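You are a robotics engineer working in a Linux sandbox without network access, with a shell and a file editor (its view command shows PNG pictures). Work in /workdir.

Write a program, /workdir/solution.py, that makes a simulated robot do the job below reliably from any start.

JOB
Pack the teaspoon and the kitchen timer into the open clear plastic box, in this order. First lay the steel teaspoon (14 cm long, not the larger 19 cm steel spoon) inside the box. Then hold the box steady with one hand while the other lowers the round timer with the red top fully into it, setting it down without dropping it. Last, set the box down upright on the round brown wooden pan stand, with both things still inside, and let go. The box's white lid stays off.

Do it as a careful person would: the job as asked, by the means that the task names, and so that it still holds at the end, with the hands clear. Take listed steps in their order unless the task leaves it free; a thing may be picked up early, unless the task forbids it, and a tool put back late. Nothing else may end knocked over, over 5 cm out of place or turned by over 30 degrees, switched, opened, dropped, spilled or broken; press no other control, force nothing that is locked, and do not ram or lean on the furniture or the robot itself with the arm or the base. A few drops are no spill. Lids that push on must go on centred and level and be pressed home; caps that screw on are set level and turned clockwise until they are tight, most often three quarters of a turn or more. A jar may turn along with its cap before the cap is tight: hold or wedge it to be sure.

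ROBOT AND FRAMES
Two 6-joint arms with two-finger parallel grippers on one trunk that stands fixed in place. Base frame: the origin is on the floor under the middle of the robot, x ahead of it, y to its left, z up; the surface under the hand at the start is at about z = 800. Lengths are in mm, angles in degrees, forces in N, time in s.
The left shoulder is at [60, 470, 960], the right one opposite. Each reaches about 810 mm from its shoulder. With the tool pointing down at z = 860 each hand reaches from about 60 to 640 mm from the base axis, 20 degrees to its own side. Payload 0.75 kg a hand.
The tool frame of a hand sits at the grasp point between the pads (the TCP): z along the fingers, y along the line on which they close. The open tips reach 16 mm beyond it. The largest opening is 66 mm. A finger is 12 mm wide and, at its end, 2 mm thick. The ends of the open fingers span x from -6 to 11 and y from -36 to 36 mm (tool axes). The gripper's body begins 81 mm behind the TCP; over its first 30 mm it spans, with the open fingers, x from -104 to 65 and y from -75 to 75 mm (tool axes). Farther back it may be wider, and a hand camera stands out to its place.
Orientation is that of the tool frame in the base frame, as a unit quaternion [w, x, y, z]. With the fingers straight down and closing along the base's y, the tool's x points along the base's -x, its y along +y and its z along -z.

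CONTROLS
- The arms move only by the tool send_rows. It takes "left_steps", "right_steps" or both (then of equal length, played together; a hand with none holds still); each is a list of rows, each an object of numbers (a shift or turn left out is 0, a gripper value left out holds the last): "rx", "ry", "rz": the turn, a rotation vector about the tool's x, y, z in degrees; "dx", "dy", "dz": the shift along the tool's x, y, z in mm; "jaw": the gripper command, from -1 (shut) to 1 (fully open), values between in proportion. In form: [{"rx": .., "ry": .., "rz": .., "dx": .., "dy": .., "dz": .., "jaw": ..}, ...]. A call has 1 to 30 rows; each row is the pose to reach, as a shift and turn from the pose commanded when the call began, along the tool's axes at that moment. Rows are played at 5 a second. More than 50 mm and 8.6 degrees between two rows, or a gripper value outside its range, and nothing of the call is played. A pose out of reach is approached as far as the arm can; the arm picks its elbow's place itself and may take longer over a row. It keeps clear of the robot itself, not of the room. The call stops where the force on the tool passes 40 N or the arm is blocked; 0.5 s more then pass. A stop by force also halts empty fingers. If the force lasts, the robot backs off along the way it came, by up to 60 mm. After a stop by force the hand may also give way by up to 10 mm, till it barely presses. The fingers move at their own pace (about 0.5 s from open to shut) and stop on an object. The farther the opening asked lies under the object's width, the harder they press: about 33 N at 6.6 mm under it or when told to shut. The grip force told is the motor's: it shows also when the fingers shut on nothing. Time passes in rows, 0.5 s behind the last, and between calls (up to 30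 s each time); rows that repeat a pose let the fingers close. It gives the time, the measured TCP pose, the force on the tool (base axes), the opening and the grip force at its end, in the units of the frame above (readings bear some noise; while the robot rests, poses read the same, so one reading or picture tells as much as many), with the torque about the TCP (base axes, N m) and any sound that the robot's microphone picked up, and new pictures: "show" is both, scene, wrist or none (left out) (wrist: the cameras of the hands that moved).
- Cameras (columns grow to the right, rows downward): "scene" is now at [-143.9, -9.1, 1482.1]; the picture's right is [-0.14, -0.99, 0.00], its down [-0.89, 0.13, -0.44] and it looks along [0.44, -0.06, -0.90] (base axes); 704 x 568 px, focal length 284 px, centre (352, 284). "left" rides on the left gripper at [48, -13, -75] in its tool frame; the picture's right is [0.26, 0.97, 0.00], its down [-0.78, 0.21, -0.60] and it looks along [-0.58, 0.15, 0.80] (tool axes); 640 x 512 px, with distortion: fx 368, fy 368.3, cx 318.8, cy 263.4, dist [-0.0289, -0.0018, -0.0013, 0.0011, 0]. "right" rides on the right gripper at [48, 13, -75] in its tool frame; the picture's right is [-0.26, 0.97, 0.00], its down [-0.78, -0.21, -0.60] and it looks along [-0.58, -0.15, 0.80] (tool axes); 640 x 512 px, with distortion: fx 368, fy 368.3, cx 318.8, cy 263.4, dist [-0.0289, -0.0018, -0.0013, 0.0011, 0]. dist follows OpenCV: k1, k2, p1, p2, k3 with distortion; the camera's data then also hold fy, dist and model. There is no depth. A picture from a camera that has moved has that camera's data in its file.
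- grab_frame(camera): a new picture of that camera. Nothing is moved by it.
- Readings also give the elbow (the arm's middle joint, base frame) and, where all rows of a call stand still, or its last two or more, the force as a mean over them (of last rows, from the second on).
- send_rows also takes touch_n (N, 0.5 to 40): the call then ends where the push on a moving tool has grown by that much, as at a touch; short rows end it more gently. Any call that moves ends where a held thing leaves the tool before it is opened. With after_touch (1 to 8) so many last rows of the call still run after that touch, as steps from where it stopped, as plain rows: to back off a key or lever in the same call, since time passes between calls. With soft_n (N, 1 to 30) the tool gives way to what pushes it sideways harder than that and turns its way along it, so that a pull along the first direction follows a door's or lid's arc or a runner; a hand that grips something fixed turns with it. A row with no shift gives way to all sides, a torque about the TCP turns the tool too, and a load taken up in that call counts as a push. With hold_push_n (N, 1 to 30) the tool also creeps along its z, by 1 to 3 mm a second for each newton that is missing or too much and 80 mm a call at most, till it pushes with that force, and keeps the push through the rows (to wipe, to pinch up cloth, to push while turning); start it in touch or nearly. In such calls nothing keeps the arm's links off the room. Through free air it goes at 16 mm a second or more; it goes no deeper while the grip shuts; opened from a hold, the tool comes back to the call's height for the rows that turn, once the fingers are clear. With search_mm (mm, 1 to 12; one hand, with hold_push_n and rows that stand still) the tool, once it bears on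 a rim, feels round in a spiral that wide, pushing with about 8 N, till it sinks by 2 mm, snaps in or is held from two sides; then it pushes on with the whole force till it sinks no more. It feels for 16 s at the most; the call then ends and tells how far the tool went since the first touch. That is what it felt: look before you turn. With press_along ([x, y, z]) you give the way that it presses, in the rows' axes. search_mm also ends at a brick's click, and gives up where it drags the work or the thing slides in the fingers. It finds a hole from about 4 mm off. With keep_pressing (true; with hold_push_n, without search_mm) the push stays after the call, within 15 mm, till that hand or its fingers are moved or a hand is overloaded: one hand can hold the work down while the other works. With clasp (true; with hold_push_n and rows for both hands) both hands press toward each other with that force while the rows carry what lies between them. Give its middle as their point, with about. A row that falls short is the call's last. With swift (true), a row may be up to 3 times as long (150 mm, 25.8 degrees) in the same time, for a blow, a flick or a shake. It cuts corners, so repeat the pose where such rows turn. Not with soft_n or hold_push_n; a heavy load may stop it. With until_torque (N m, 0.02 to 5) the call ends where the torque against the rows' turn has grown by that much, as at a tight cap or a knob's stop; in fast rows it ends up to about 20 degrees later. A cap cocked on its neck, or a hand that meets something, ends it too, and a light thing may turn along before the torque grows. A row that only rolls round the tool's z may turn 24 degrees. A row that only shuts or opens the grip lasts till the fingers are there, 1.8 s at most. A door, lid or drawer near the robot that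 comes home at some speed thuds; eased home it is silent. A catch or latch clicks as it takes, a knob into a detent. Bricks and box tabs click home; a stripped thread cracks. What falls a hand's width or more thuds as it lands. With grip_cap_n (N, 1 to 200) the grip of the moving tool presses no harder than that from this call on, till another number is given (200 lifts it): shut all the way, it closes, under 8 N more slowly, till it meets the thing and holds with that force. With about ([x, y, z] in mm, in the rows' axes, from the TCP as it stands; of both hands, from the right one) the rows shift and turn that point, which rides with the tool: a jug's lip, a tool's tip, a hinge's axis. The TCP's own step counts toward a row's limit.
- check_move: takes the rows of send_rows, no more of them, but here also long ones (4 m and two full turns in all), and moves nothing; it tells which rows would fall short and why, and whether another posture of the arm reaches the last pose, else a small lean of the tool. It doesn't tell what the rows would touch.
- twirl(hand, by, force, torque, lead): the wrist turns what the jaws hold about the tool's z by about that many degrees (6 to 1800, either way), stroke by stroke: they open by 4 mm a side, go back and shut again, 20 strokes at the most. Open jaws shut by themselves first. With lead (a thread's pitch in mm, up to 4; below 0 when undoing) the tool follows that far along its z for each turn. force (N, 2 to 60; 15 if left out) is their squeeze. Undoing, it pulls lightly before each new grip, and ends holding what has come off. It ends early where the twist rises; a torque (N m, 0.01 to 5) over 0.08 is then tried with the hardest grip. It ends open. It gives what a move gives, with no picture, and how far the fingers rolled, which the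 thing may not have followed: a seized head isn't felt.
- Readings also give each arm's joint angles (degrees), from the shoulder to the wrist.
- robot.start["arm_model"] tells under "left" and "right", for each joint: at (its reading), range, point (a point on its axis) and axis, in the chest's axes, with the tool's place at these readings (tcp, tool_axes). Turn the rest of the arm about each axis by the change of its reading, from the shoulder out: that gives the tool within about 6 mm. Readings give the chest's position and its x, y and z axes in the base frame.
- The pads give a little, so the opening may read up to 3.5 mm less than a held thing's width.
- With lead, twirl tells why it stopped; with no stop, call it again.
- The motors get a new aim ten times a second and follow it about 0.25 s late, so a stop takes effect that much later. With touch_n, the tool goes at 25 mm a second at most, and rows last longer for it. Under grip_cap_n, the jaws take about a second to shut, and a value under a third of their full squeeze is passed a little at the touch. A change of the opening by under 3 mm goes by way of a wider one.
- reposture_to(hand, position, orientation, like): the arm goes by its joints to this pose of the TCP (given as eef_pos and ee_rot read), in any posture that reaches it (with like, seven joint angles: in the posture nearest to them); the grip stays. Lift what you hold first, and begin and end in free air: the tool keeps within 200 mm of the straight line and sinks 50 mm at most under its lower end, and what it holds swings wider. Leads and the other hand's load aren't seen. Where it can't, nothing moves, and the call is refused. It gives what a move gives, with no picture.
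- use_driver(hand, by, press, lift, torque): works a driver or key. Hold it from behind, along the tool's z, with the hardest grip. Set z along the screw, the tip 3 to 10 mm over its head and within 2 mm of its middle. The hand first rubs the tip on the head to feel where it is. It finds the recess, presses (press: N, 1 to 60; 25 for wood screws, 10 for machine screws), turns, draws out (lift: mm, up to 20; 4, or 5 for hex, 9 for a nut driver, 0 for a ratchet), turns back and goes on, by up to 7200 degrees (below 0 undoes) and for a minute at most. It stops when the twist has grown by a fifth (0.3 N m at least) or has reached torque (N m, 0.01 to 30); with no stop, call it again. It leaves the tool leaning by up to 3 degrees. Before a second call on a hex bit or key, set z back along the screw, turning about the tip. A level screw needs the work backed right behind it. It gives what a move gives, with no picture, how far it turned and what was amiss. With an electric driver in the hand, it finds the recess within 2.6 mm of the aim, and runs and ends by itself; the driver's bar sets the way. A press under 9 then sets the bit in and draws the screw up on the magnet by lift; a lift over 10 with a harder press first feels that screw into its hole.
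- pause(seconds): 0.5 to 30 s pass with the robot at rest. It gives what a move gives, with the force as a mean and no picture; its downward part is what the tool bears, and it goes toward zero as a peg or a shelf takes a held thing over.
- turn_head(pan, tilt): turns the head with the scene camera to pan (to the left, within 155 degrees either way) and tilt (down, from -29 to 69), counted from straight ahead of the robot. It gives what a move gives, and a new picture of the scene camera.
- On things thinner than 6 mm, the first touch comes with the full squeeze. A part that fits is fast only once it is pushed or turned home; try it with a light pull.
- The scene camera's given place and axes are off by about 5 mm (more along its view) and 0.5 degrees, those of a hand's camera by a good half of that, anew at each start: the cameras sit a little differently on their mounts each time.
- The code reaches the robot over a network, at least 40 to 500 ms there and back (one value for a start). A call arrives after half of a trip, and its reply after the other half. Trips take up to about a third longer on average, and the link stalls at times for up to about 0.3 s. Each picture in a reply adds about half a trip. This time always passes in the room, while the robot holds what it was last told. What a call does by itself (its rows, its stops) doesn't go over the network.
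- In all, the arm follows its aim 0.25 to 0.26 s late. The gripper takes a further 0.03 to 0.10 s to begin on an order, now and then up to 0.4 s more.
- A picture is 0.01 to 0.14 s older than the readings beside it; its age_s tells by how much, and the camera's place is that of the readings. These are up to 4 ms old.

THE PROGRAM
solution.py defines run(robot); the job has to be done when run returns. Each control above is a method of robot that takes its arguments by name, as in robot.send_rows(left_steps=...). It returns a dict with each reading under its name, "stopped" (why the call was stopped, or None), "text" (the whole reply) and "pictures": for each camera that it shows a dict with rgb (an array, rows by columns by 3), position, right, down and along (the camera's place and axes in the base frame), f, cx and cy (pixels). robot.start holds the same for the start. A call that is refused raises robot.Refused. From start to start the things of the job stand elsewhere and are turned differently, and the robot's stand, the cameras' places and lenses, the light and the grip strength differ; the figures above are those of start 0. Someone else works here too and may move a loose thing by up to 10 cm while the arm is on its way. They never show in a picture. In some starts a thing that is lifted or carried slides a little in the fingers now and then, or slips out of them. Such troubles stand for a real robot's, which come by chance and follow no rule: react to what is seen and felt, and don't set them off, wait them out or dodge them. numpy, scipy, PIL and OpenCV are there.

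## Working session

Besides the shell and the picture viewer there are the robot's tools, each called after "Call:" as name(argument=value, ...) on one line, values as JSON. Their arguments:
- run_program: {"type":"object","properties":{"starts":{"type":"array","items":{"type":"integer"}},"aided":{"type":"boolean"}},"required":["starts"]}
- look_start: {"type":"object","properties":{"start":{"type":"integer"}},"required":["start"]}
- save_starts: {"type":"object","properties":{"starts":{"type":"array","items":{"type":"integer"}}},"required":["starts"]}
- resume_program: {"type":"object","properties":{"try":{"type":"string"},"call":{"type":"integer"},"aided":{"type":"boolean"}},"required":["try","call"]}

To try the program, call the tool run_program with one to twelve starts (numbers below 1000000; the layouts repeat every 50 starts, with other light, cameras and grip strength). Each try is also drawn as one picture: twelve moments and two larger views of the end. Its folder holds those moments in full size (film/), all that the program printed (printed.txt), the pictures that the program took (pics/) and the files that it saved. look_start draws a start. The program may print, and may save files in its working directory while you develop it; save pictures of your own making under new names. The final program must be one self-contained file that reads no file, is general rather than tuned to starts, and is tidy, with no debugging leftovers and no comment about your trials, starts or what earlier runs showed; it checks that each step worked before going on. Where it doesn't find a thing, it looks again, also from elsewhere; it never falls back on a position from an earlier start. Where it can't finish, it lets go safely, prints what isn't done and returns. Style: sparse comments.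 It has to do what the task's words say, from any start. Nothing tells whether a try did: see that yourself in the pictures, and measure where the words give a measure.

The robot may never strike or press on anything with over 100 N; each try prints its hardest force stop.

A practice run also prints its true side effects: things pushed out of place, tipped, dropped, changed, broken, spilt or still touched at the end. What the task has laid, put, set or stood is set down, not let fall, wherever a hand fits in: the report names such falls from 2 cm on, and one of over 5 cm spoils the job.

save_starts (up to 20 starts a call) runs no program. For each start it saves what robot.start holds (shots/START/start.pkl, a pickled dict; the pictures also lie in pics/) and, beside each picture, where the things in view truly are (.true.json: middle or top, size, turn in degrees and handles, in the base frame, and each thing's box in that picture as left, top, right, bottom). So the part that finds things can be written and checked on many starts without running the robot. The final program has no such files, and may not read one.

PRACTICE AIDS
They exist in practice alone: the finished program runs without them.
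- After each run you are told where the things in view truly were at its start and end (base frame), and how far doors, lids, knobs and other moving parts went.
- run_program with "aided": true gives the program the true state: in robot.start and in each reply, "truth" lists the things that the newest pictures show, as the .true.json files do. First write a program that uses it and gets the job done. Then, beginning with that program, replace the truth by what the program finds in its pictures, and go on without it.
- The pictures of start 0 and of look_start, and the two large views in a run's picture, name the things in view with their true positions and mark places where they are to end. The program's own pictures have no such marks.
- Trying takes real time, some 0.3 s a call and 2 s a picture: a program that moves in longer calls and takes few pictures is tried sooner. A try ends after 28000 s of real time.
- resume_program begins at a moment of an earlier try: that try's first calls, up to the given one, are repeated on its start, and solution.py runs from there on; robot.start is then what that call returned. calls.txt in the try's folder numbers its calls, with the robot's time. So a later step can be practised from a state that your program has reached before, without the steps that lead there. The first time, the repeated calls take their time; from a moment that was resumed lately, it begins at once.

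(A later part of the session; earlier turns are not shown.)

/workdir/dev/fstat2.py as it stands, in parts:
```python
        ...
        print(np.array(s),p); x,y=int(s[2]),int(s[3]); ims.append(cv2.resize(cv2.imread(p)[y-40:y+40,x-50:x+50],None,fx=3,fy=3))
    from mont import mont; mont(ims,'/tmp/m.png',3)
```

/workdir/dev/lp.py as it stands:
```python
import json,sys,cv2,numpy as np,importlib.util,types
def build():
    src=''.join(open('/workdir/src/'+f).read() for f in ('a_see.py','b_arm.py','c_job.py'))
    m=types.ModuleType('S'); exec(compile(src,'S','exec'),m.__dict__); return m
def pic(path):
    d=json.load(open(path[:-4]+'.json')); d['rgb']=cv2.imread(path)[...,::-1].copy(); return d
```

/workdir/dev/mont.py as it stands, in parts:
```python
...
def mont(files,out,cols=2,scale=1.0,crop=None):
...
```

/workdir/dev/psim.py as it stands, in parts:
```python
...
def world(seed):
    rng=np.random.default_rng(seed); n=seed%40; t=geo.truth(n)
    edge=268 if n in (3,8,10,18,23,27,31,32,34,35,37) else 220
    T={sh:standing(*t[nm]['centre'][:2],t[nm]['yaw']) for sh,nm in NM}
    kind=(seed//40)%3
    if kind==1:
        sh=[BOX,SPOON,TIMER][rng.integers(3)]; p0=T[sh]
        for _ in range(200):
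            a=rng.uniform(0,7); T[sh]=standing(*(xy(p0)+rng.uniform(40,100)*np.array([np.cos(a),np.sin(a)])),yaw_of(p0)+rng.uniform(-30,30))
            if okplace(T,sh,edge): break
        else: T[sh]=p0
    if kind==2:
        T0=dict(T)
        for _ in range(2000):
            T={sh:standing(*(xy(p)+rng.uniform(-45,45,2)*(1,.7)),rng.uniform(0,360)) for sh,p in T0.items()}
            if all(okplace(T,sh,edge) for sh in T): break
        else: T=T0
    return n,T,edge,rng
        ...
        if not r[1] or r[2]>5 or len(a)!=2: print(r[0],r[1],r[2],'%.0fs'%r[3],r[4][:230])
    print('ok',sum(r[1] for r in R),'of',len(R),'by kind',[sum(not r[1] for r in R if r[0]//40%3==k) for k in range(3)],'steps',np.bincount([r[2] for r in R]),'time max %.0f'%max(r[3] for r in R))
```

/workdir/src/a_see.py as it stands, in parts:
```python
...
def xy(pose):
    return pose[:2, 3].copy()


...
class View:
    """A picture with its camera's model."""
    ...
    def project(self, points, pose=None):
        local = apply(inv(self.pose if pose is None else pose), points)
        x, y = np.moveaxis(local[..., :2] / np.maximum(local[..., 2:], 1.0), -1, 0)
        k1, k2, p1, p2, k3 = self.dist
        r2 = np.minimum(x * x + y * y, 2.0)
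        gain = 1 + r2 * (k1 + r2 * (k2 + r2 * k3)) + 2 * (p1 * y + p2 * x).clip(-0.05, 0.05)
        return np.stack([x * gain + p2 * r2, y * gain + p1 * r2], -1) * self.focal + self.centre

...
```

Call:
run_program(starts=[40,41,42,43,44,45,46,47,48,49])

```text
start 40: the program ran to its end; ended at 263 s after 136 calls; force stops 0; side effects: none; picture: runs/031_start40/film.png
truly, at the start (base frame, mm): teaspoon middle [258.0, 164.0, 807.0], turned -85.0 degrees; food box middle [418.0, 17.0, 830.0], turned 77.0 degrees; kitchen timer middle [328.0, -159.0, 817.0], turned 76.0 degrees; wooden pan stand middle [407.0, 303.0, 807.0], turned 82.0 degrees; dial middle [328.0, -159.0, 848.0], turned to 0.0 degrees (shut 0.0, open 355.0); green grape middle [532.0, 243.0, 812.0], turned -24.0 degrees; black grape middle [537.0, 220.0, 812.0], turned -111.0 degrees; green grape middle [549.0, 198.0, 812.0], turned 82.0 degrees; orange segment middle [554.0, 261.0, 811.0], turned 95.0 degrees; black grape middle [566.0, 182.0, 812.0], turned 69.0 degrees; orange segment middle [565.0, 213.0, 812.0], turned 141.0 degrees; green grape middle [589.0, 228.0, 812.0], turned -51.0 degrees; apple wedge middle [585.0, 275.0, 813.0], turned -82.0 degrees; banana slice middle [552.0, 47.0, 818.0], turned 30.0 degrees; orange segment middle [606.0, 186.0, 811.0], turned 41.0 degrees; green grape middle [609.0, 242.0, 812.0], turned 17.0 degrees
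truly, at the end (base frame, mm): teaspoon middle [405.0, 305.0, 824.0], turned 75.0 degrees; food box middle [405.0, 304.0, 843.0], turned 86.0 degrees; kitchen timer middle [406.0, 280.0, 841.0], turned 76.0 degrees; wooden pan stand middle [407.0, 303.0, 806.0], turned 82.0 degrees; dial middle [410.0, 273.0, 871.0], turned to 0.0 degrees (shut 0.0, open 355.0); lid middle [350.0, 499.0, 813.0], turned -90.0 degrees; green grape middle [532.0, 243.0, 812.0], turned -24.0 degrees; orange segment middle [554.0, 261.0, 811.0], turned 95.0 degrees; black grape middle [537.0, 220.0, 812.0], turned -111.0 degrees; left burner knob middle [529.0, -547.0, 856.0], turned to 0.0 degrees (shut 0.0, open 140.0); green grape middle [590.0, 309.0, 812.0], turned -23.0 degrees; green grape middle [549.0, 198.0, 812.0], turned 82.0 degrees; apple wedge middle [585.0, 275.0, 813.0], turned -82.0 degrees; orange segment middle [565.0, 213.0, 812.0], turned 141.0 degrees; green grape middle [589.0, 228.0, 812.0], turned -51.0 degrees; round cake mould middle [595.0, -235.0, 829.0], turned -90.0 degrees
truly, parts that move: dial turns from 0 (shut) to 355 (open) degrees: 0 at the start, 0 to 0.1 on the way, 0 at the end; left burner knob turns from 0 (shut) to 140 (open) degrees: 0 at the start, 0 to 0 on the way, 0 at the end; kitchen scale tare button slides from 0 (shut) to 2 (open) mm: -0 at the start, -0 to -0 on the way, -0 at the end; top drawer slides from 0 (shut) to 665 (open) mm: 0 at the start, 0 to 0 on the way, 0 at the end
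Setback: the teaspoon is not where it was.
The box stands on the pan stand with the teaspoon and the timer in it.

start 41: the program ran to its end; ended at 151 s after 97 calls; force stops 0; side effects: none; picture: runs/031_start41/film.png
truly, at the start (base frame, mm): teaspoon middle [305.0, 127.0, 807.0], turned 159.0 degrees; food box middle [328.0, -55.0, 830.0], turned 81.0 degrees; kitchen timer middle [385.0, -288.0, 817.0], turned -160.0 degrees; wooden pan stand middle [303.0, 269.0, 807.0], turned 15.0 degrees; dial middle [385.0, -288.0, 848.0], turned to 0.0 degrees (shut 0.0, open 355.0); banana slice middle [552.0, 47.0, 818.0], turned 30.0 degrees; banana slice middle [542.0, 13.0, 818.0], turned -84.0 degrees; banana slice middle [552.0, 47.0, 809.0], turned 21.0 degrees; banana slice middle [543.0, 11.0, 809.0], turned -76.0 degrees; black grape middle [537.0, 220.0, 812.0], turned -111.0 degrees; green grape middle [549.0, 198.0, 812.0], turned 82.0 degrees; green grape middle [532.0, 243.0, 812.0], turned -24.0 degrees; banana slice middle [546.0, -32.0, 818.0], turned -41.0 degrees; black grape middle [566.0, 182.0, 812.0], turned 69.0 degrees; banana slice middle [546.0, -31.0, 809.0], turned -35.0 degrees; orange segment middle [565.0, 213.0, 812.0], turned 141.0 degrees
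truly, at the end (base frame, mm): teaspoon middle [301.0, 265.0, 824.0], turned 69.0 degrees; food box middle [303.0, 263.0, 843.0], turned 79.0 degrees; kitchen timer middle [300.0, 240.0, 841.0], turned -162.0 degrees; wooden pan stand middle [303.0, 269.0, 806.0], turned 15.0 degrees; dial middle [304.0, 233.0, 870.0], turned to -0.0 degrees (shut 0.0, open 355.0); lid middle [350.0, 499.0, 813.0], turned -90.0 degrees; green grape middle [532.0, 243.0, 812.0], turned -24.0 degrees; left burner knob middle [529.0, -547.0, 856.0], turned to 0.0 degrees (shut 0.0, open 140.0); black grape middle [537.0, 220.0, 812.0], turned -111.0 degrees; orange segment middle [554.0, 262.0, 811.0], turned 95.0 degrees; green grape middle [549.0, 198.0, 812.0], turned 82.0 degrees; green grape middle [590.0, 309.0, 812.0], turned -23.0 degrees; apple wedge middle [584.0, 276.0, 813.0], turned -82.0 degrees; orange segment middle [565.0, 213.0, 812.0], turned 141.0 degrees; round cake mould middle [595.0, -235.0, 829.0], turned -90.0 degrees; green grape middle [589.0, 228.0, 812.0], turned -51.0 degrees
truly, parts that move: dial turns from 0 (shut) to 355 (open) degrees: 0 at the start, 0 to 0 on the way, -0 at the end; kitchen scale tare button slides from 0 (shut) to 2 (open) mm: -0 at the start, -0 to -0 on the way, -0 at the end; left burner knob turns from 0 (shut) to 140 (open) degrees: 0 at the start, 0 to 0 on the way, 0 at the end; top drawer slides from 0 (shut) to 665 (open) mm: 0 at the start, 0 to 0 on the way, 0 at the end
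The box stands on the pan stand with the teaspoon and the timer in it.

start 42: the program ran to its end; ended at 240 s after 147 calls; force stops 0; side effects: none; picture: runs/031_start42/film.png
truly, at the start (base frame, mm): teaspoon middle [473.0, 112.0, 807.0], turned -93.0 degrees; food box middle [347.0, -88.0, 830.0], turned 146.0 degrees; kitchen timer middle [375.0, -241.0, 817.0], turned -175.0 degrees; wooden pan stand middle [339.0, 113.0, 807.0], turned -62.0 degrees; dial middle [375.0, -241.0, 848.0], turned to 0.0 degrees (shut 0.0, open 355.0); banana slice middle [546.0, -32.0, 818.0], turned -41.0 degrees; banana slice middle [542.0, 13.0, 818.0], turned -84.0 degrees; banana slice middle [552.0, 47.0, 818.0], turned 30.0 degrees; round cake mould middle [595.0, -235.0, 829.0], turned -90.0 degrees; banana slice middle [546.0, -31.0, 809.0], turned -35.0 degrees; banana slice middle [543.0, 11.0, 809.0], turned -76.0 degrees; banana slice middle [552.0, 46.0, 809.0], turned 21.0 degrees; black grape middle [537.0, 220.0, 812.0], turned -111.0 degrees; green grape middle [549.0, 198.0, 812.0], turned 82.0 degrees; spoilt banana slice middle [584.0, -60.0, 809.0], turned 96.0 degrees; green grape middle [532.0, 243.0, 812.0], turned -24.0 degrees
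truly, at the end (base frame, mm): teaspoon middle [334.0, 115.0, 824.0], turned 74.0 degrees; food box middle [336.0, 113.0, 843.0], turned 86.0 degrees; kitchen timer middle [336.0, 91.0, 841.0], turned -170.0 degrees; wooden pan stand middle [339.0, 113.0, 806.0], turned -62.0 degrees; lid middle [350.0, 499.0, 813.0], turned -90.0 degrees; dial middle [341.0, 84.0, 870.0], turned to 0.1 degrees (shut 0.0, open 355.0); orange segment middle [554.0, 261.0, 811.0], turned 95.0 degrees; left burner knob middle [529.0, -547.0, 856.0], turned to 0.0 degrees (shut 0.0, open 140.0); apple wedge middle [585.0, 275.0, 813.0], turned -82.0 degrees; orange segment middle [565.0, 213.0, 812.0], turned 141.0 degrees; round cake mould middle [595.0, -235.0, 829.0], turned -90.0 degrees; steel plate of wedges and grapes middle [605.0, 240.0, 809.0], turned -90.0 degrees; apple wedge middle [629.0, 272.0, 812.0], turned -74.0 degrees; orange segment middle [606.0, 186.0, 811.0], turned 41.0 degrees; apple wedge middle [630.0, 215.0, 814.0], turned 163.0 degrees; kitchen scale middle [620.0, 520.0, 809.0], turned -90.0 degrees
truly, parts that move: dial turns from 0 (shut) to 355 (open) degrees: 0 at the start, 0 to 0.3 on the way, 0.1 at the end; left burner knob turns from 0 (shut) to 140 (open) degrees: 0 at the start, 0 to 0 on the way, 0 at the end; top drawer slides from 0 (shut) to 665 (open) mm: 0 at the start, 0 to 0 on the way, 0 at the end
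Setback: the left hand cannot reach there.
The box stands on the pan stand with the teaspoon and the timer in it.

start 43: the program ran to its end; ended at 256 s after 159 calls; force stops 0; side effects: none; picture: runs/031_start43/film.png
truly, at the start (base frame, mm): teaspoon middle [416.0, 124.0, 807.0], turned 177.0 degrees; food box middle [391.0, -25.0, 830.0], turned 53.0 degrees; kitchen timer middle [403.0, -178.0, 817.0], turned 134.0 degrees; wooden pan stand middle [363.0, 342.0, 807.0], turned -37.0 degrees; dial middle [403.0, -178.0, 848.0], turned to 0.0 degrees (shut 0.0, open 355.0); black grape middle [587.0, 270.0, 812.0], turned -111.0 degrees; green grape middle [582.0, 293.0, 812.0], turned -24.0 degrees; green grape middle [599.0, 248.0, 812.0], turned 82.0 degrees; black grape middle [616.0, 232.0, 812.0], turned 69.0 degrees; banana slice middle [602.0, 97.0, 818.0], turned 30.0 degrees; orange segment middle [615.0, 263.0, 812.0], turned 141.0 degrees; banana slice middle [592.0, 63.0, 818.0], turned -84.0 degrees; orange segment middle [604.0, 312.0, 811.0], turned 95.0 degrees; banana slice middle [602.0, 97.0, 809.0], turned 21.0 degrees; banana slice middle [593.0, 61.0, 809.0], turned -76.0 degrees; green grape middle [639.0, 278.0, 812.0], turned -51.0 degrees
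truly, at the end (base frame, mm): teaspoon middle [358.0, 336.0, 824.0], turned 75.0 degrees; food box middle [359.0, 335.0, 843.0], turned 86.0 degrees; kitchen timer middle [361.0, 309.0, 840.0], turned 132.0 degrees; wooden pan stand middle [363.0, 342.0, 806.0], turned -37.0 degrees; dial middle [364.0, 303.0, 870.0], turned to 0.1 degrees (shut 0.0, open 355.0); lid middle [400.0, 549.0, 813.0], turned -90.0 degrees; left burner knob middle [579.0, -497.0, 856.0], turned to 0.0 degrees (shut 0.0, open 140.0); orange segment middle [604.0, 312.0, 811.0], turned 95.0 degrees; green grape middle [599.0, 248.0, 812.0], turned 82.0 degrees; orange segment middle [615.0, 263.0, 812.0], turned 141.0 degrees; apple wedge middle [634.0, 326.0, 813.0], turned -82.0 degrees; steel plate of wedges and grapes middle [655.0, 290.0, 809.0], turned -90.0 degrees; orange segment middle [656.0, 236.0, 811.0], turned 41.0 degrees; apple wedge middle [679.0, 323.0, 812.0], turned -74.0 degrees; round cake mould middle [645.0, -185.0, 829.0], turned -90.0 degrees; apple wedge middle [680.0, 265.0, 814.0], turned 163.0 degrees
truly, parts that move: dial turns from 0 (shut) to 355 (open) degrees: 0 at the start, 0 to 0.4 on the way, 0.1 at the end; left burner knob turns from 0 (shut) to 140 (open) degrees: 0 at the start, 0 to 0 on the way, 0 at the end; top drawer slides from 0 (shut) to 665 (open) mm: 0 at the start, 0 to 0 on the way, 0 at the end
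Setback: the timer is not where it was.
The box stands on the pan stand with the teaspoon and the timer in it.

start 44: the program ran to its end; ended at 219 s after 124 calls; force stops 0; side effects: none; picture: runs/031_start44/film.png
truly, at the start (base frame, mm): teaspoon middle [367.0, 60.0, 807.0], turned 49.0 degrees; food box middle [348.0, -151.0, 830.0], turned 79.0 degrees; kitchen timer middle [355.0, -331.0, 817.0], turned 99.0 degrees; wooden pan stand middle [349.0, 286.0, 807.0], turned 107.0 degrees; dial middle [355.0, -331.0, 848.0], turned to 0.0 degrees (shut 0.0, open 355.0); round cake mould middle [595.0, -235.0, 829.0], turned -90.0 degrees; left burner knob middle [529.0, -547.0, 856.0], turned to 0.0 degrees (shut 0.0, open 140.0); steel saucepan middle [647.0, -544.0, 970.0], turned 175.0 degrees; banana slice middle [542.0, 13.0, 818.0], turned -84.0 degrees; banana slice middle [552.0, 47.0, 818.0], turned 30.0 degrees; banana slice middle [543.0, 11.0, 809.0], turned -76.0 degrees; banana slice middle [552.0, 47.0, 809.0], turned 21.0 degrees; banana slice middle [546.0, -32.0, 818.0], turned -41.0 degrees; banana slice middle [546.0, -31.0, 809.0], turned -35.0 degrees; black grape middle [537.0, 220.0, 812.0], turned -111.0 degrees; green grape middle [549.0, 198.0, 812.0], turned 82.0 degrees
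truly, at the end (base frame, mm): teaspoon middle [344.0, 284.0, 824.0], turned 81.0 degrees; food box middle [345.0, 283.0, 843.0], turned 90.0 degrees; kitchen timer middle [349.0, 261.0, 841.0], turned 98.0 degrees; wooden pan stand middle [349.0, 286.0, 806.0], turned 107.0 degrees; dial middle [352.0, 255.0, 871.0], turned to 0.1 degrees (shut 0.0, open 355.0); lid middle [350.0, 499.0, 813.0], turned -90.0 degrees; green grape middle [532.0, 243.0, 812.0], turned -24.0 degrees; orange segment middle [554.0, 262.0, 811.0], turned 95.0 degrees; black grape middle [537.0, 220.0, 812.0], turned -111.0 degrees; left burner knob middle [529.0, -547.0, 856.0], turned to 0.0 degrees (shut 0.0, open 140.0); green grape middle [590.0, 309.0, 812.0], turned -23.0 degrees; green grape middle [549.0, 198.0, 812.0], turned 82.0 degrees; apple wedge middle [584.0, 276.0, 813.0], turned -82.0 degrees; orange segment middle [565.0, 213.0, 812.0], turned 141.0 degrees; green grape middle [589.0, 228.0, 812.0], turned -51.0 degrees; round cake mould middle [595.0, -235.0, 829.0], turned -90.0 degrees
truly, parts that move: dial turns from 0 (shut) to 355 (open) degrees: 0 at the start, 0 to 0.4 on the way, 0.1 at the end; left burner knob turns from 0 (shut) to 140 (open) degrees: 0 at the start, 0 to 0 on the way, 0 at the end; top drawer slides from 0 (shut) to 665 (open) mm: 0 at the start, 0 to 0 on the way, 0 at the end
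The box stands on the pan stand with the teaspoon and the timer in it.

start 45: the program ran to its end; ended at 193 s after 128 calls; force stops 0; side effects: none; picture: runs/031_start45/film.png
truly, at the start (base frame, mm): teaspoon middle [402.0, 92.0, 807.0], turned 3.0 degrees; food box middle [376.0, -22.0, 830.0], turned -154.0 degrees; kitchen timer middle [422.0, -162.0, 817.0], turned 69.0 degrees; wooden pan stand middle [358.0, 223.0, 807.0], turned -179.0 degrees; dial middle [422.0, -162.0, 848.0], turned to 0.0 degrees (shut 0.0, open 355.0); banana slice middle [546.0, -32.0, 818.0], turned -41.0 degrees; banana slice middle [546.0, -31.0, 809.0], turned -35.0 degrees; banana slice middle [542.0, 13.0, 818.0], turned -84.0 degrees; banana slice middle [543.0, 11.0, 809.0], turned -76.0 degrees; spoilt banana slice middle [584.0, -60.0, 809.0], turned 96.0 degrees; banana slice middle [577.0, -7.0, 816.0], turned -34.0 degrees; banana slice middle [573.0, -5.0, 808.0], turned -27.0 degrees; mango cube middle [604.0, -37.0, 825.0], turned -153.0 degrees; banana slice middle [552.0, 47.0, 818.0], turned 30.0 degrees; round cake mould middle [595.0, -235.0, 829.0], turned -90.0 degrees; banana slice middle [552.0, 47.0, 809.0], turned 21.0 degrees
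truly, at the end (base frame, mm): teaspoon middle [354.0, 222.0, 824.0], turned 75.0 degrees; food box middle [355.0, 221.0, 843.0], turned -95.0 degrees; kitchen timer middle [356.0, 197.0, 841.0], turned 71.0 degrees; wooden pan stand middle [358.0, 223.0, 806.0], turned -179.0 degrees; dial middle [360.0, 190.0, 870.0], turned to -0.0 degrees (shut 0.0, open 355.0); lid middle [350.0, 499.0, 813.0], turned -90.0 degrees; green grape middle [532.0, 243.0, 812.0], turned -24.0 degrees; orange segment middle [554.0, 262.0, 811.0], turned 95.0 degrees; black grape middle [537.0, 220.0, 812.0], turned -111.0 degrees; left burner knob middle [529.0, -547.0, 856.0], turned to 0.0 degrees (shut 0.0, open 140.0); green grape middle [590.0, 309.0, 812.0], turned -23.0 degrees; green grape middle [549.0, 198.0, 812.0], turned 82.0 degrees; apple wedge middle [584.0, 276.0, 813.0], turned -82.0 degrees; orange segment middle [565.0, 213.0, 812.0], turned 141.0 degrees; green grape middle [589.0, 228.0, 812.0], turned -51.0 degrees; black grape middle [566.0, 182.0, 812.0], turned 69.0 degrees
truly, parts that move: dial turns from 0 (shut) to 355 (open) degrees: 0 at the start, 0 to 0.1 on the way, -0 at the end; left burner knob turns from 0 (shut) to 140 (open) degrees: 0 at the start, 0 to 0 on the way, 0 at the end; top drawer slides from 0 (shut) to 665 (open) mm: 0 at the start, 0 to 0 on the way, 0 at the end
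The box stands on the pan stand with the teaspoon and the timer in it.

start 46: the program ran to its end; ended at 187 s after 99 calls; force stops 0; side effects: none; picture: runs/031_start46/film.png
truly, at the start (base frame, mm): teaspoon middle [315.0, 81.0, 807.0], turned 153.0 degrees; food box middle [278.0, -70.0, 830.0], turned -77.0 degrees; kitchen timer middle [409.0, -311.0, 817.0], turned -60.0 degrees; wooden pan stand middle [302.0, 276.0, 807.0], turned -86.0 degrees; dial middle [409.0, -311.0, 848.0], turned to 0.0 degrees (shut 0.0, open 355.0); banana slice middle [546.0, -32.0, 818.0], turned -41.0 degrees; banana slice middle [546.0, -31.0, 809.0], turned -35.0 degrees; banana slice middle [542.0, 13.0, 818.0], turned -84.0 degrees; banana slice middle [552.0, 47.0, 818.0], turned 30.0 degrees; round cake mould middle [595.0, -235.0, 829.0], turned -90.0 degrees; banana slice middle [543.0, 11.0, 809.0], turned -76.0 degrees; banana slice middle [552.0, 46.0, 809.0], turned 21.0 degrees; spoilt banana slice middle [584.0, -60.0, 809.0], turned 96.0 degrees; banana slice middle [577.0, -7.0, 816.0], turned -34.0 degrees; mango cube middle [604.0, -37.0, 825.0], turned -153.0 degrees; banana slice middle [573.0, -5.0, 808.0], turned -27.0 degrees
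truly, at the end (base frame, mm): teaspoon middle [297.0, 275.0, 824.0], turned 89.0 degrees; food box middle [299.0, 274.0, 843.0], turned -79.0 degrees; kitchen timer middle [305.0, 252.0, 841.0], turned -42.0 degrees; wooden pan stand middle [302.0, 276.0, 806.0], turned -86.0 degrees; dial middle [311.0, 247.0, 870.0], turned to 0.0 degrees (shut 0.0, open 355.0); lid middle [350.0, 499.0, 813.0], turned -90.0 degrees; green grape middle [532.0, 243.0, 812.0], turned -24.0 degrees; left burner knob middle [529.0, -547.0, 856.0], turned to 0.0 degrees (shut 0.0, open 140.0); orange segment middle [554.0, 261.0, 811.0], turned 95.0 degrees; black grape middle [537.0, 220.0, 812.0], turned -111.0 degrees; green grape middle [590.0, 309.0, 812.0], turned -23.0 degrees; green grape middle [549.0, 198.0, 812.0], turned 82.0 degrees; apple wedge middle [585.0, 275.0, 813.0], turned -82.0 degrees; orange segment middle [565.0, 213.0, 812.0], turned 141.0 degrees; round cake mould middle [595.0, -235.0, 829.0], turned -90.0 degrees; green grape middle [589.0, 228.0, 812.0], turned -51.0 degrees
truly, parts that move: dial turns from 0 (shut) to 355 (open) degrees: 0 at the start, 0 to 0.1 on the way, 0 at the end; left burner knob turns from 0 (shut) to 140 (open) degrees: 0 at the start, 0 to 0 on the way, 0 at the end
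The box stands on the pan stand with the teaspoon and the timer in it.

start 47: the program ran to its end; ended at 191 s after 126 calls; force stops 0; side effects: none; picture: runs/031_start47/film.png
truly, at the start (base frame, mm): teaspoon middle [370.0, 90.0, 807.0], turned 0.0 degrees; food box middle [354.0, -67.0, 830.0], turned 97.0 degrees; kitchen timer middle [417.0, -276.0, 817.0], turned 161.0 degrees; wooden pan stand middle [364.0, 227.0, 807.0], turned -24.0 degrees; dial middle [417.0, -276.0, 848.0], turned to 0.0 degrees (shut 0.0, open 355.0); banana slice middle [546.0, -32.0, 818.0], turned -41.0 degrees; banana slice middle [546.0, -31.0, 809.0], turned -35.0 degrees; banana slice middle [542.0, 13.0, 818.0], turned -84.0 degrees; round cake mould middle [595.0, -235.0, 829.0], turned -90.0 degrees; banana slice middle [543.0, 11.0, 809.0], turned -76.0 degrees; spoilt banana slice middle [584.0, -60.0, 809.0], turned 96.0 degrees; banana slice middle [577.0, -7.0, 816.0], turned -34.0 degrees; mango cube middle [604.0, -37.0, 825.0], turned -153.0 degrees; banana slice middle [573.0, -5.0, 808.0], turned -27.0 degrees; banana slice middle [552.0, 47.0, 818.0], turned 30.0 degrees; mango cube middle [604.0, -39.0, 812.0], turned -151.0 degrees
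truly, at the end (base frame, mm): teaspoon middle [354.0, 228.0, 824.0], turned 71.0 degrees; food box middle [357.0, 226.0, 843.0], turned 82.0 degrees; kitchen timer middle [356.0, 202.0, 840.0], turned 161.0 degrees; wooden pan stand middle [364.0, 227.0, 806.0], turned -25.0 degrees; dial middle [359.0, 196.0, 870.0], turned to -0.0 degrees (shut 0.0, open 355.0); lid middle [350.0, 499.0, 813.0], turned -90.0 degrees; orange segment middle [554.0, 262.0, 811.0], turned 95.0 degrees; black grape middle [537.0, 220.0, 812.0], turned -111.0 degrees; left burner knob middle [529.0, -547.0, 856.0], turned to 0.0 degrees (shut 0.0, open 140.0); green grape middle [549.0, 198.0, 812.0], turned 82.0 degrees; apple wedge middle [584.0, 276.0, 813.0], turned -82.0 degrees; orange segment middle [565.0, 213.0, 812.0], turned 141.0 degrees; round cake mould middle [595.0, -235.0, 829.0], turned -90.0 degrees; steel plate of wedges and grapes middle [605.0, 240.0, 809.0], turned -90.0 degrees; apple wedge middle [629.0, 273.0, 812.0], turned -74.0 degrees; orange segment middle [606.0, 186.0, 811.0], turned 41.0 degrees
truly, parts that move: dial turns from 0 (shut) to 355 (open) degrees: 0 at the start, 0 to 0.2 on the way, -0 at the end; left burner knob turns from 0 (shut) to 140 (open) degrees: 0 at the start, 0 to 0 on the way, 0 at the end; kitchen scale tare button slides from 0 (shut) to 2 (open) mm: -0 at the start, -0 to -0 on the way, -0 at the end; top drawer slides from 0 (shut) to 665 (open) mm: 0 at the start, 0 to 0 on the way, 0 at the end
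The box stands on the pan stand with the teaspoon and the timer in it.

start 48: the program ran to its end; ended at 217 s after 122 calls; force stops 0; side effects: none; picture: runs/031_start48/film.png
truly, at the start (base frame, mm): teaspoon middle [323.0, 99.0, 807.0], turned 32.0 degrees; food box middle [374.0, -31.0, 830.0], turned -10.0 degrees; kitchen timer middle [331.0, -150.0, 817.0], turned 39.0 degrees; wooden pan stand middle [360.0, 288.0, 807.0], turned 112.0 degrees; dial middle [331.0, -150.0, 848.0], turned to 0.0 degrees (shut 0.0, open 355.0); green grape middle [532.0, 243.0, 812.0], turned -24.0 degrees; black grape middle [537.0, 220.0, 812.0], turned -111.0 degrees; green grape middle [549.0, 198.0, 812.0], turned 82.0 degrees; orange segment middle [554.0, 261.0, 811.0], turned 95.0 degrees; black grape middle [566.0, 182.0, 812.0], turned 69.0 degrees; orange segment middle [565.0, 213.0, 812.0], turned 141.0 degrees; banana slice middle [546.0, -32.0, 818.0], turned -41.0 degrees; banana slice middle [546.0, -31.0, 809.0], turned -35.0 degrees; banana slice middle [542.0, 13.0, 818.0], turned -84.0 degrees; banana slice middle [552.0, 47.0, 818.0], turned 30.0 degrees; green grape middle [589.0, 228.0, 812.0], turned -51.0 degrees
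truly, at the end (base frame, mm): teaspoon middle [371.0, 284.0, 824.0], turned 85.0 degrees; food box middle [359.0, 284.0, 843.0], turned -95.0 degrees; kitchen timer middle [357.0, 261.0, 840.0], turned 43.0 degrees; wooden pan stand middle [360.0, 288.0, 806.0], turned 112.0 degrees; dial middle [352.0, 256.0, 870.0], turned to 0.0 degrees (shut 0.0, open 355.0); lid middle [350.0, 499.0, 813.0], turned -90.0 degrees; green grape middle [532.0, 243.0, 812.0], turned -24.0 degrees; orange segment middle [554.0, 261.0, 811.0], turned 95.0 degrees; black grape middle [537.0, 220.0, 812.0], turned -111.0 degrees; left burner knob middle [529.0, -547.0, 856.0], turned to 0.0 degrees (shut 0.0, open 140.0); green grape middle [549.0, 198.0, 812.0], turned 82.0 degrees; apple wedge middle [585.0, 275.0, 813.0], turned -82.0 degrees; orange segment middle [565.0, 213.0, 812.0], turned 141.0 degrees; green grape middle [589.0, 228.0, 812.0], turned -51.0 degrees; black grape middle [566.0, 182.0, 812.0], turned 69.0 degrees; round cake mould middle [595.0, -235.0, 829.0], turned -90.0 degrees
truly, parts that move: dial turns from 0 (shut) to 355 (open) degrees: 0 at the start, 0 to 0 on the way, 0 at the end; left burner knob turns from 0 (shut) to 140 (open) degrees: 0 at the start, 0 to 0 on the way, 0 at the end; top drawer slides from 0 (shut) to 665 (open) mm: 0 at the start, 0 to 0 on the way, 0 at the end
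The box stands on the pan stand with the teaspoon and the timer in it.

start 49: the program ran to its end; ended at 231 s after 132 calls; force stops 0; side effects: none; picture: runs/031_start49/film.png
truly, at the start (base frame, mm): teaspoon middle [346.0, 93.0, 807.0], turned -35.0 degrees; food box middle [454.0, -91.0, 830.0], turned 82.0 degrees; kitchen timer middle [344.0, -157.0, 817.0], turned -19.0 degrees; wooden pan stand middle [423.0, 284.0, 807.0], turned 117.0 degrees; dial middle [344.0, -157.0, 848.0], turned to 0.0 degrees (shut 0.0, open 355.0); banana slice middle [596.0, -32.0, 818.0], turned -41.0 degrees; banana slice middle [592.0, 13.0, 818.0], turned -84.0 degrees; banana slice middle [602.0, 47.0, 818.0], turned 30.0 degrees; black grape middle [587.0, 220.0, 812.0], turned -111.0 degrees; banana slice middle [596.0, -31.0, 809.0], turned -35.0 degrees; green grape middle [582.0, 243.0, 812.0], turned -24.0 degrees; banana slice middle [593.0, 11.0, 809.0], turned -76.0 degrees; green grape middle [599.0, 198.0, 812.0], turned 82.0 degrees; banana slice middle [602.0, 47.0, 809.0], turned 21.0 degrees; black grape middle [616.0, 182.0, 812.0], turned 69.0 degrees; round cake mould middle [645.0, -235.0, 829.0], turned -90.0 degrees
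truly, at the end (base frame, mm): teaspoon middle [416.0, 285.0, 824.0], turned 76.0 degrees; food box middle [417.0, 284.0, 843.0], turned 86.0 degrees; kitchen timer middle [419.0, 261.0, 841.0], turned -22.0 degrees; wooden pan stand middle [423.0, 284.0, 806.0], turned 117.0 degrees; dial middle [421.0, 255.0, 871.0], turned to 0.3 degrees (shut 0.0, open 355.0); lid middle [400.0, 499.0, 813.0], turned -90.0 degrees; orange segment middle [604.0, 262.0, 811.0], turned 95.0 degrees; left burner knob middle [579.0, -547.0, 856.0], turned to 0.0 degrees (shut 0.0, open 140.0); apple wedge middle [634.0, 276.0, 813.0], turned -82.0 degrees; orange segment middle [615.0, 213.0, 812.0], turned 141.0 degrees; round cake mould middle [645.0, -235.0, 829.0], turned -90.0 degrees; steel plate of wedges and grapes middle [655.0, 240.0, 809.0], turned -90.0 degrees; apple wedge middle [679.0, 273.0, 812.0], turned -74.0 degrees; orange segment middle [656.0, 186.0, 811.0], turned 41.0 degrees; apple wedge middle [680.0, 215.0, 814.0], turned 163.0 degrees; kitchen scale middle [670.0, 520.0, 809.0], turned -90.0 degrees
truly, parts that move: dial turns from 0 (shut) to 355 (open) degrees: 0 at the start, 0 to 0.5 on the way, 0.3 at the end; left burner knob turns from 0 (shut) to 140 (open) degrees: 0 at the start, 0 to 0 on the way, 0 at the end; top drawer slides from 0 (shut) to 665 (open) mm: 0 at the start, 0 to 0 on the way, 0 at the end
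Setback: the teaspoon is not where it was.
The box stands on the pan stand with the teaspoon and the timer in it.
```

```bash
cd /workdir; export OMP_NUM_THREADS=1; python3 - <<'E'
import sys,glob; sys.path.insert(0,'dev')
from lp import *; from mont import mont
S=build(); ims=[]
E={40:(405,304),41:(303,263),42:(336,113),43:(359,335),44:(345,283),45:(355,221),46:(299,274),47:(357,226),48:(359,284),49:(417,284)}
for n,e in E.items():
    P=sorted(glob.glob('runs/031_start%d/pics/*scene.png'%n)); v=S.View(pic(P[-1])); c=v.project(np.array([[*e,840.]]))[0].astype(int)
    im=cv2.resize(cv2.imread(P[-1])[c[1]-32:c[1]+32,c[0]-42:c[0]+42],None,fx=3.2,fy=3.2,interpolation=cv2.INTER_CUBIC); im=(255*(im/255)**.7).astype(np.uint8); cv2.putText(im,str(n),(4,16),0,.6,(0,255,255),1); ims.append(im)
    if n in(40,43,49):
        f=S.find_timer if n==43 else S.find_spoon
        print(n,[(p[-13:-10],[S.xy(q).round().tolist() for q in [next(f(S.View(pic(p))),None)] if q is not None]) for p in (P[2:7] if n==43 else P[2:5])])
mont(ims,'/tmp/m.png',5)
E
ls runs/031_start42/pics | grep png | tr '\n' ' '
```

```text
40 [('012', [[258.0, 163.0]]), ('029', [[301.0, 96.0]]), ('076', [])]
43 [('012', [[405.0, -178.0]]), ('047', [[405.0, -178.0]]), ('093', [[405.0, -178.0]]), ('132', [[462.0, -161.0]]), ('176', [[343.0, -45.0]])]
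49 [('012', [[346.0, 90.0]]), ('029', [[405.0, 102.0]]), ('054', [[227.0, 246.0]])]
000_left.png 000_right.png 000_scene.png 002_left.png 006_right.png 009_scene.png 012_scene.png 016_right.png 018_right.png 042_scene.png 046_left.png 049_left.png 060_left.png 065_left.png 070_scene.png 080_scene.png 083_left.png 086_left.png 095_left.png 099_left.png 101_left.png 111_left.png 116_scene.png 118_left.png 120_left.png 132_right.png 134_right.png 136_right.png 141_right.png 152_right.png 162_scene.png 165_scene.png 174_scene.png 
```

View /tmp/m.png

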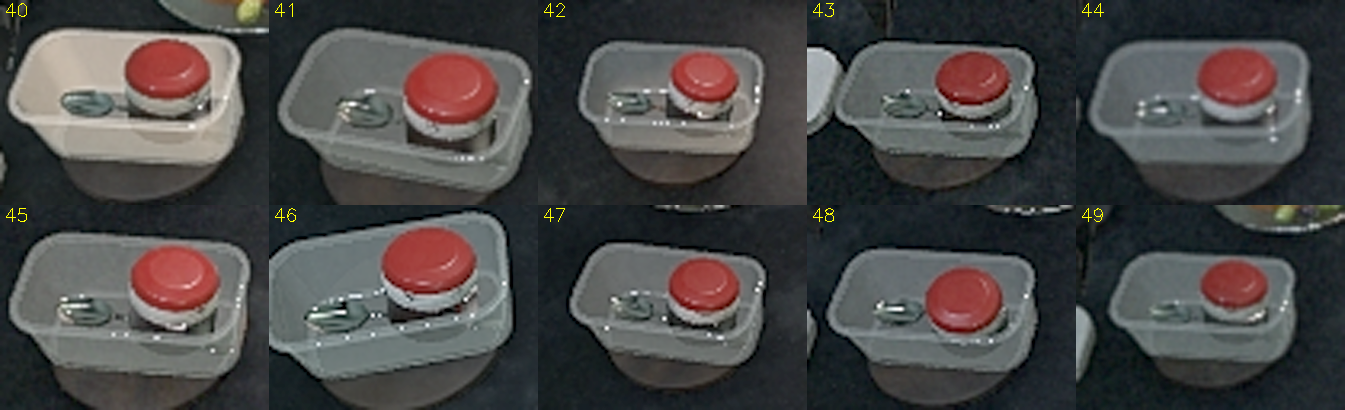

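View /workdir/runs/031_start42/film.png

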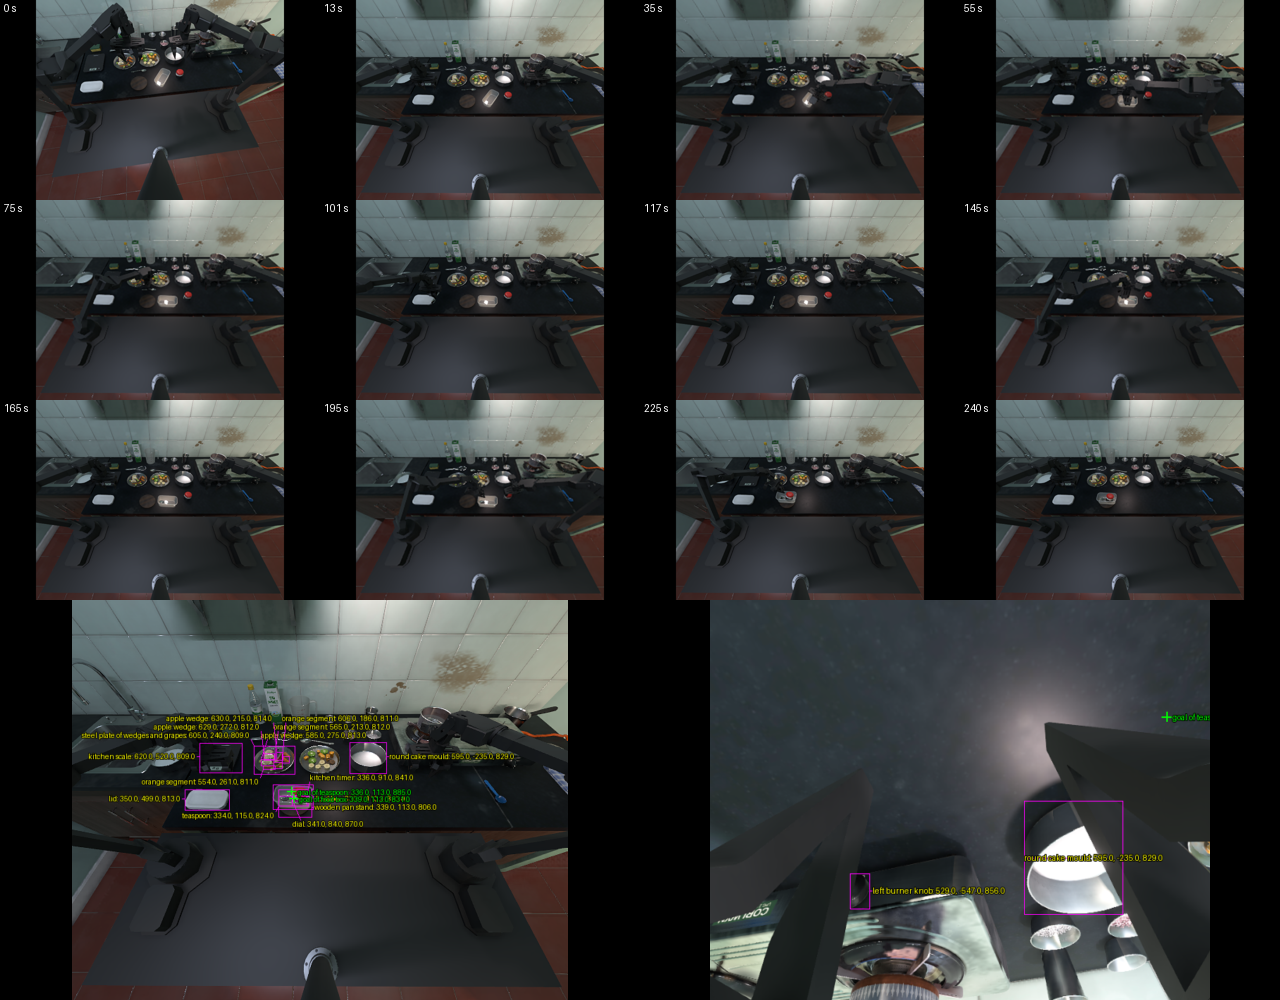

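Call:
save_starts(starts=[40,41,42,43,44,45,46,47,48,49])

```text
shots/40: start.pkl, pics/000_scene.true.json, pics/000_right.true.json, pics/000_left.true.json
shots/41: start.pkl, pics/000_scene.true.json, pics/000_right.true.json, pics/000_left.true.json
shots/42: start.pkl, pics/000_scene.true.json, pics/000_right.true.json, pics/000_left.true.json
shots/43: start.pkl, pics/000_scene.true.json, pics/000_right.true.json, pics/000_left.true.json
shots/44: start.pkl, pics/000_scene.true.json, pics/000_right.true.json, pics/000_left.true.json
shots/45: start.pkl, pics/000_scene.true.json, pics/000_right.true.json, pics/000_left.true.json
shots/46: start.pkl, pics/000_scene.true.json, pics/000_right.true.json, pics/000_left.true.json
shots/47: start.pkl, pics/000_scene.true.json, pics/000_right.true.json, pics/000_left.true.json
shots/48: start.pkl, pics/000_scene.true.json, pics/000_right.true.json, pics/000_left.true.json
shots/49: start.pkl, pics/000_scene.true.json, pics/000_right.true.json, pics/000_left.true.json
```

```bash
cd /workdir; export OMP_NUM_THREADS=1 OPENBLAS_NUM_THREADS=1; cp solution.py /tmp/solution_031.py; cp solution.py dev/solution_031.py; rm -rf /tmp/src_031; cp -r src /tmp/src_031; sed -i 's/n=seed%40;/n=seed%50;/; s/kind=(seed\/\/40)%3/kind=(seed\/\/50)%3/; s/r\[0\]\/\/40%3/r[0]\/\/50%3/; s/34,35,37)/34,35,37,43,49)/' dev/psim.py; cat > dev/psim2.py <<'E'
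"""python3 dev/psim2.py reps layout..."""
import sys; sys.path.insert(0,'/workdir/dev')
from psim import *
reps=int(sys.argv[1]); L=list(map(int,sys.argv[2:]))
with Pool(2) as P: R=P.map(one,[50*k+n for n in L for k in range(reps)],1)
for n in L:
    r=[x for x in R if x[0]%50==n]; print(n,'fail by kind',[sum(not x[1] for x in r if x[0]//50%3==k) for k in range(3)],'steps',np.bincount([x[2] for x in r]),end=' | ')
print()
for x in [x for x in R if not x[1]][:5]: print(x[0],x[4][:200])
E
time python3 dev/psim2.py 90 40 41 42 43 44 45 46 47 48 49
```

```text
40 fail by kind [0, 0, 0] steps [ 0  0 19 70  1] | 41 fail by kind [0, 0, 0] steps [ 0  0 56 34] | 42 fail by kind [1, 0, 5] steps [ 0  0  0 47  4 30  3  0  0  6] | 43 fail by kind [0, 0, 0] steps [ 0  0  6 81  3] | 44 fail by kind [0, 0, 0] steps [ 0  0  1 87  2] | 45 fail by kind [0, 0, 0] steps [ 0  0  0 85  4  1] | 46 fail by kind [0, 0, 0] steps [ 0  0 58 32] | 47 fail by kind [0, 0, 0] steps [ 0  0 16 71  3] | 48 fail by kind [0, 0, 0] steps [ 0  0  2 81  7] | 49 fail by kind [0, 0, 0] steps [ 0  0  0 12 66 10  2] | 
442 e220 box(340,-69,35) tea(453,124,133) tim(408,-210,131) pan(308,87,-12) | Sl >(370,200,134) T >(330,-260,0) Sl >(370,200,133) Sl >(370,200,133) Sl >(370,200,135)
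1392 e220 box(347,-88,146) tea(473,112,-92) tim(375,-241,-175) pan(339,113,-62) | Br >(308,-60,85) Sl !reach !reach !reach !reach !reach !reach !reach lay
2392 e220 box(343,-66,171) tea(441,140,-73) tim(348,-257,91) pan(298,94,-30) | Sl >(361,180,-28) Sl >(361,200,-29) Sl >(361,180,-29) Sl >(361,200,-28) Sl
2992 e220 box(382,-81,-29) tea(496,130,-85) tim(414,-232,-108) pan(311,82,-63) | Sl >(317,240,-130) T >(337,-260,0) Sl >(317,200,-174) Sl >(357,180,142) Sl >(337,200,144)
3142 e220 box(344,-76,114) tea(486,102,-92) tim(336,-235,67) pan(321,92,49) | Sl >(323,260,-136) T >(343,-260,0) T >(343,-260,0) T >(343,-260,0) T >(343,-260,0) T >(343,-260,0) T >(343,-260,0) T >(343,-260
real	1m3.197s
user	2m1.717s
sys	0m3.031s
```

```bash
cd /workdir; md5sum solution.py dev/solution_031.py; wc -l solution.py src/*.py; ls dev
```

```text
c6ae7574cc90460246c7b909f9929a6c  solution.py
c6ae7574cc90460246c7b909f9929a6c  dev/solution_031.py
  1342 solution.py
   501 src/a_see.py
   329 src/b_arm.py
   512 src/c_job.py
  2684 total
an3.py
bstat.py
bstat2.py
bstat3.py
build.sh
bview.py
calbox.py
calfing.py
caltimer.py
carry.py
clear.py
clear2.py
clear3.py
e1.py
e2.py
e3.py
e4.py
e5.py
e6.py
e7.py
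e8.py
ed.py
fault.py
fbuild.py
fstat.py
fstat2.py
geo.py
kin.py
lag.py
layouts.py
lp.py
mont.py
moved.py
p27.py
plot.py
psim.py
psim2.py
rall.py
rec.py
replay.py
replay2.py
reval.py
rone.py
rp2.py
rprior.py
rshape.py
rshow.py
rstress.py
slide.py
solution_031.py
sp.py
sp2.py
texam.py
tplan.py
tr.py
tscene.py
tskew.py
tspoon.py
twrist.py
xlib.py
```

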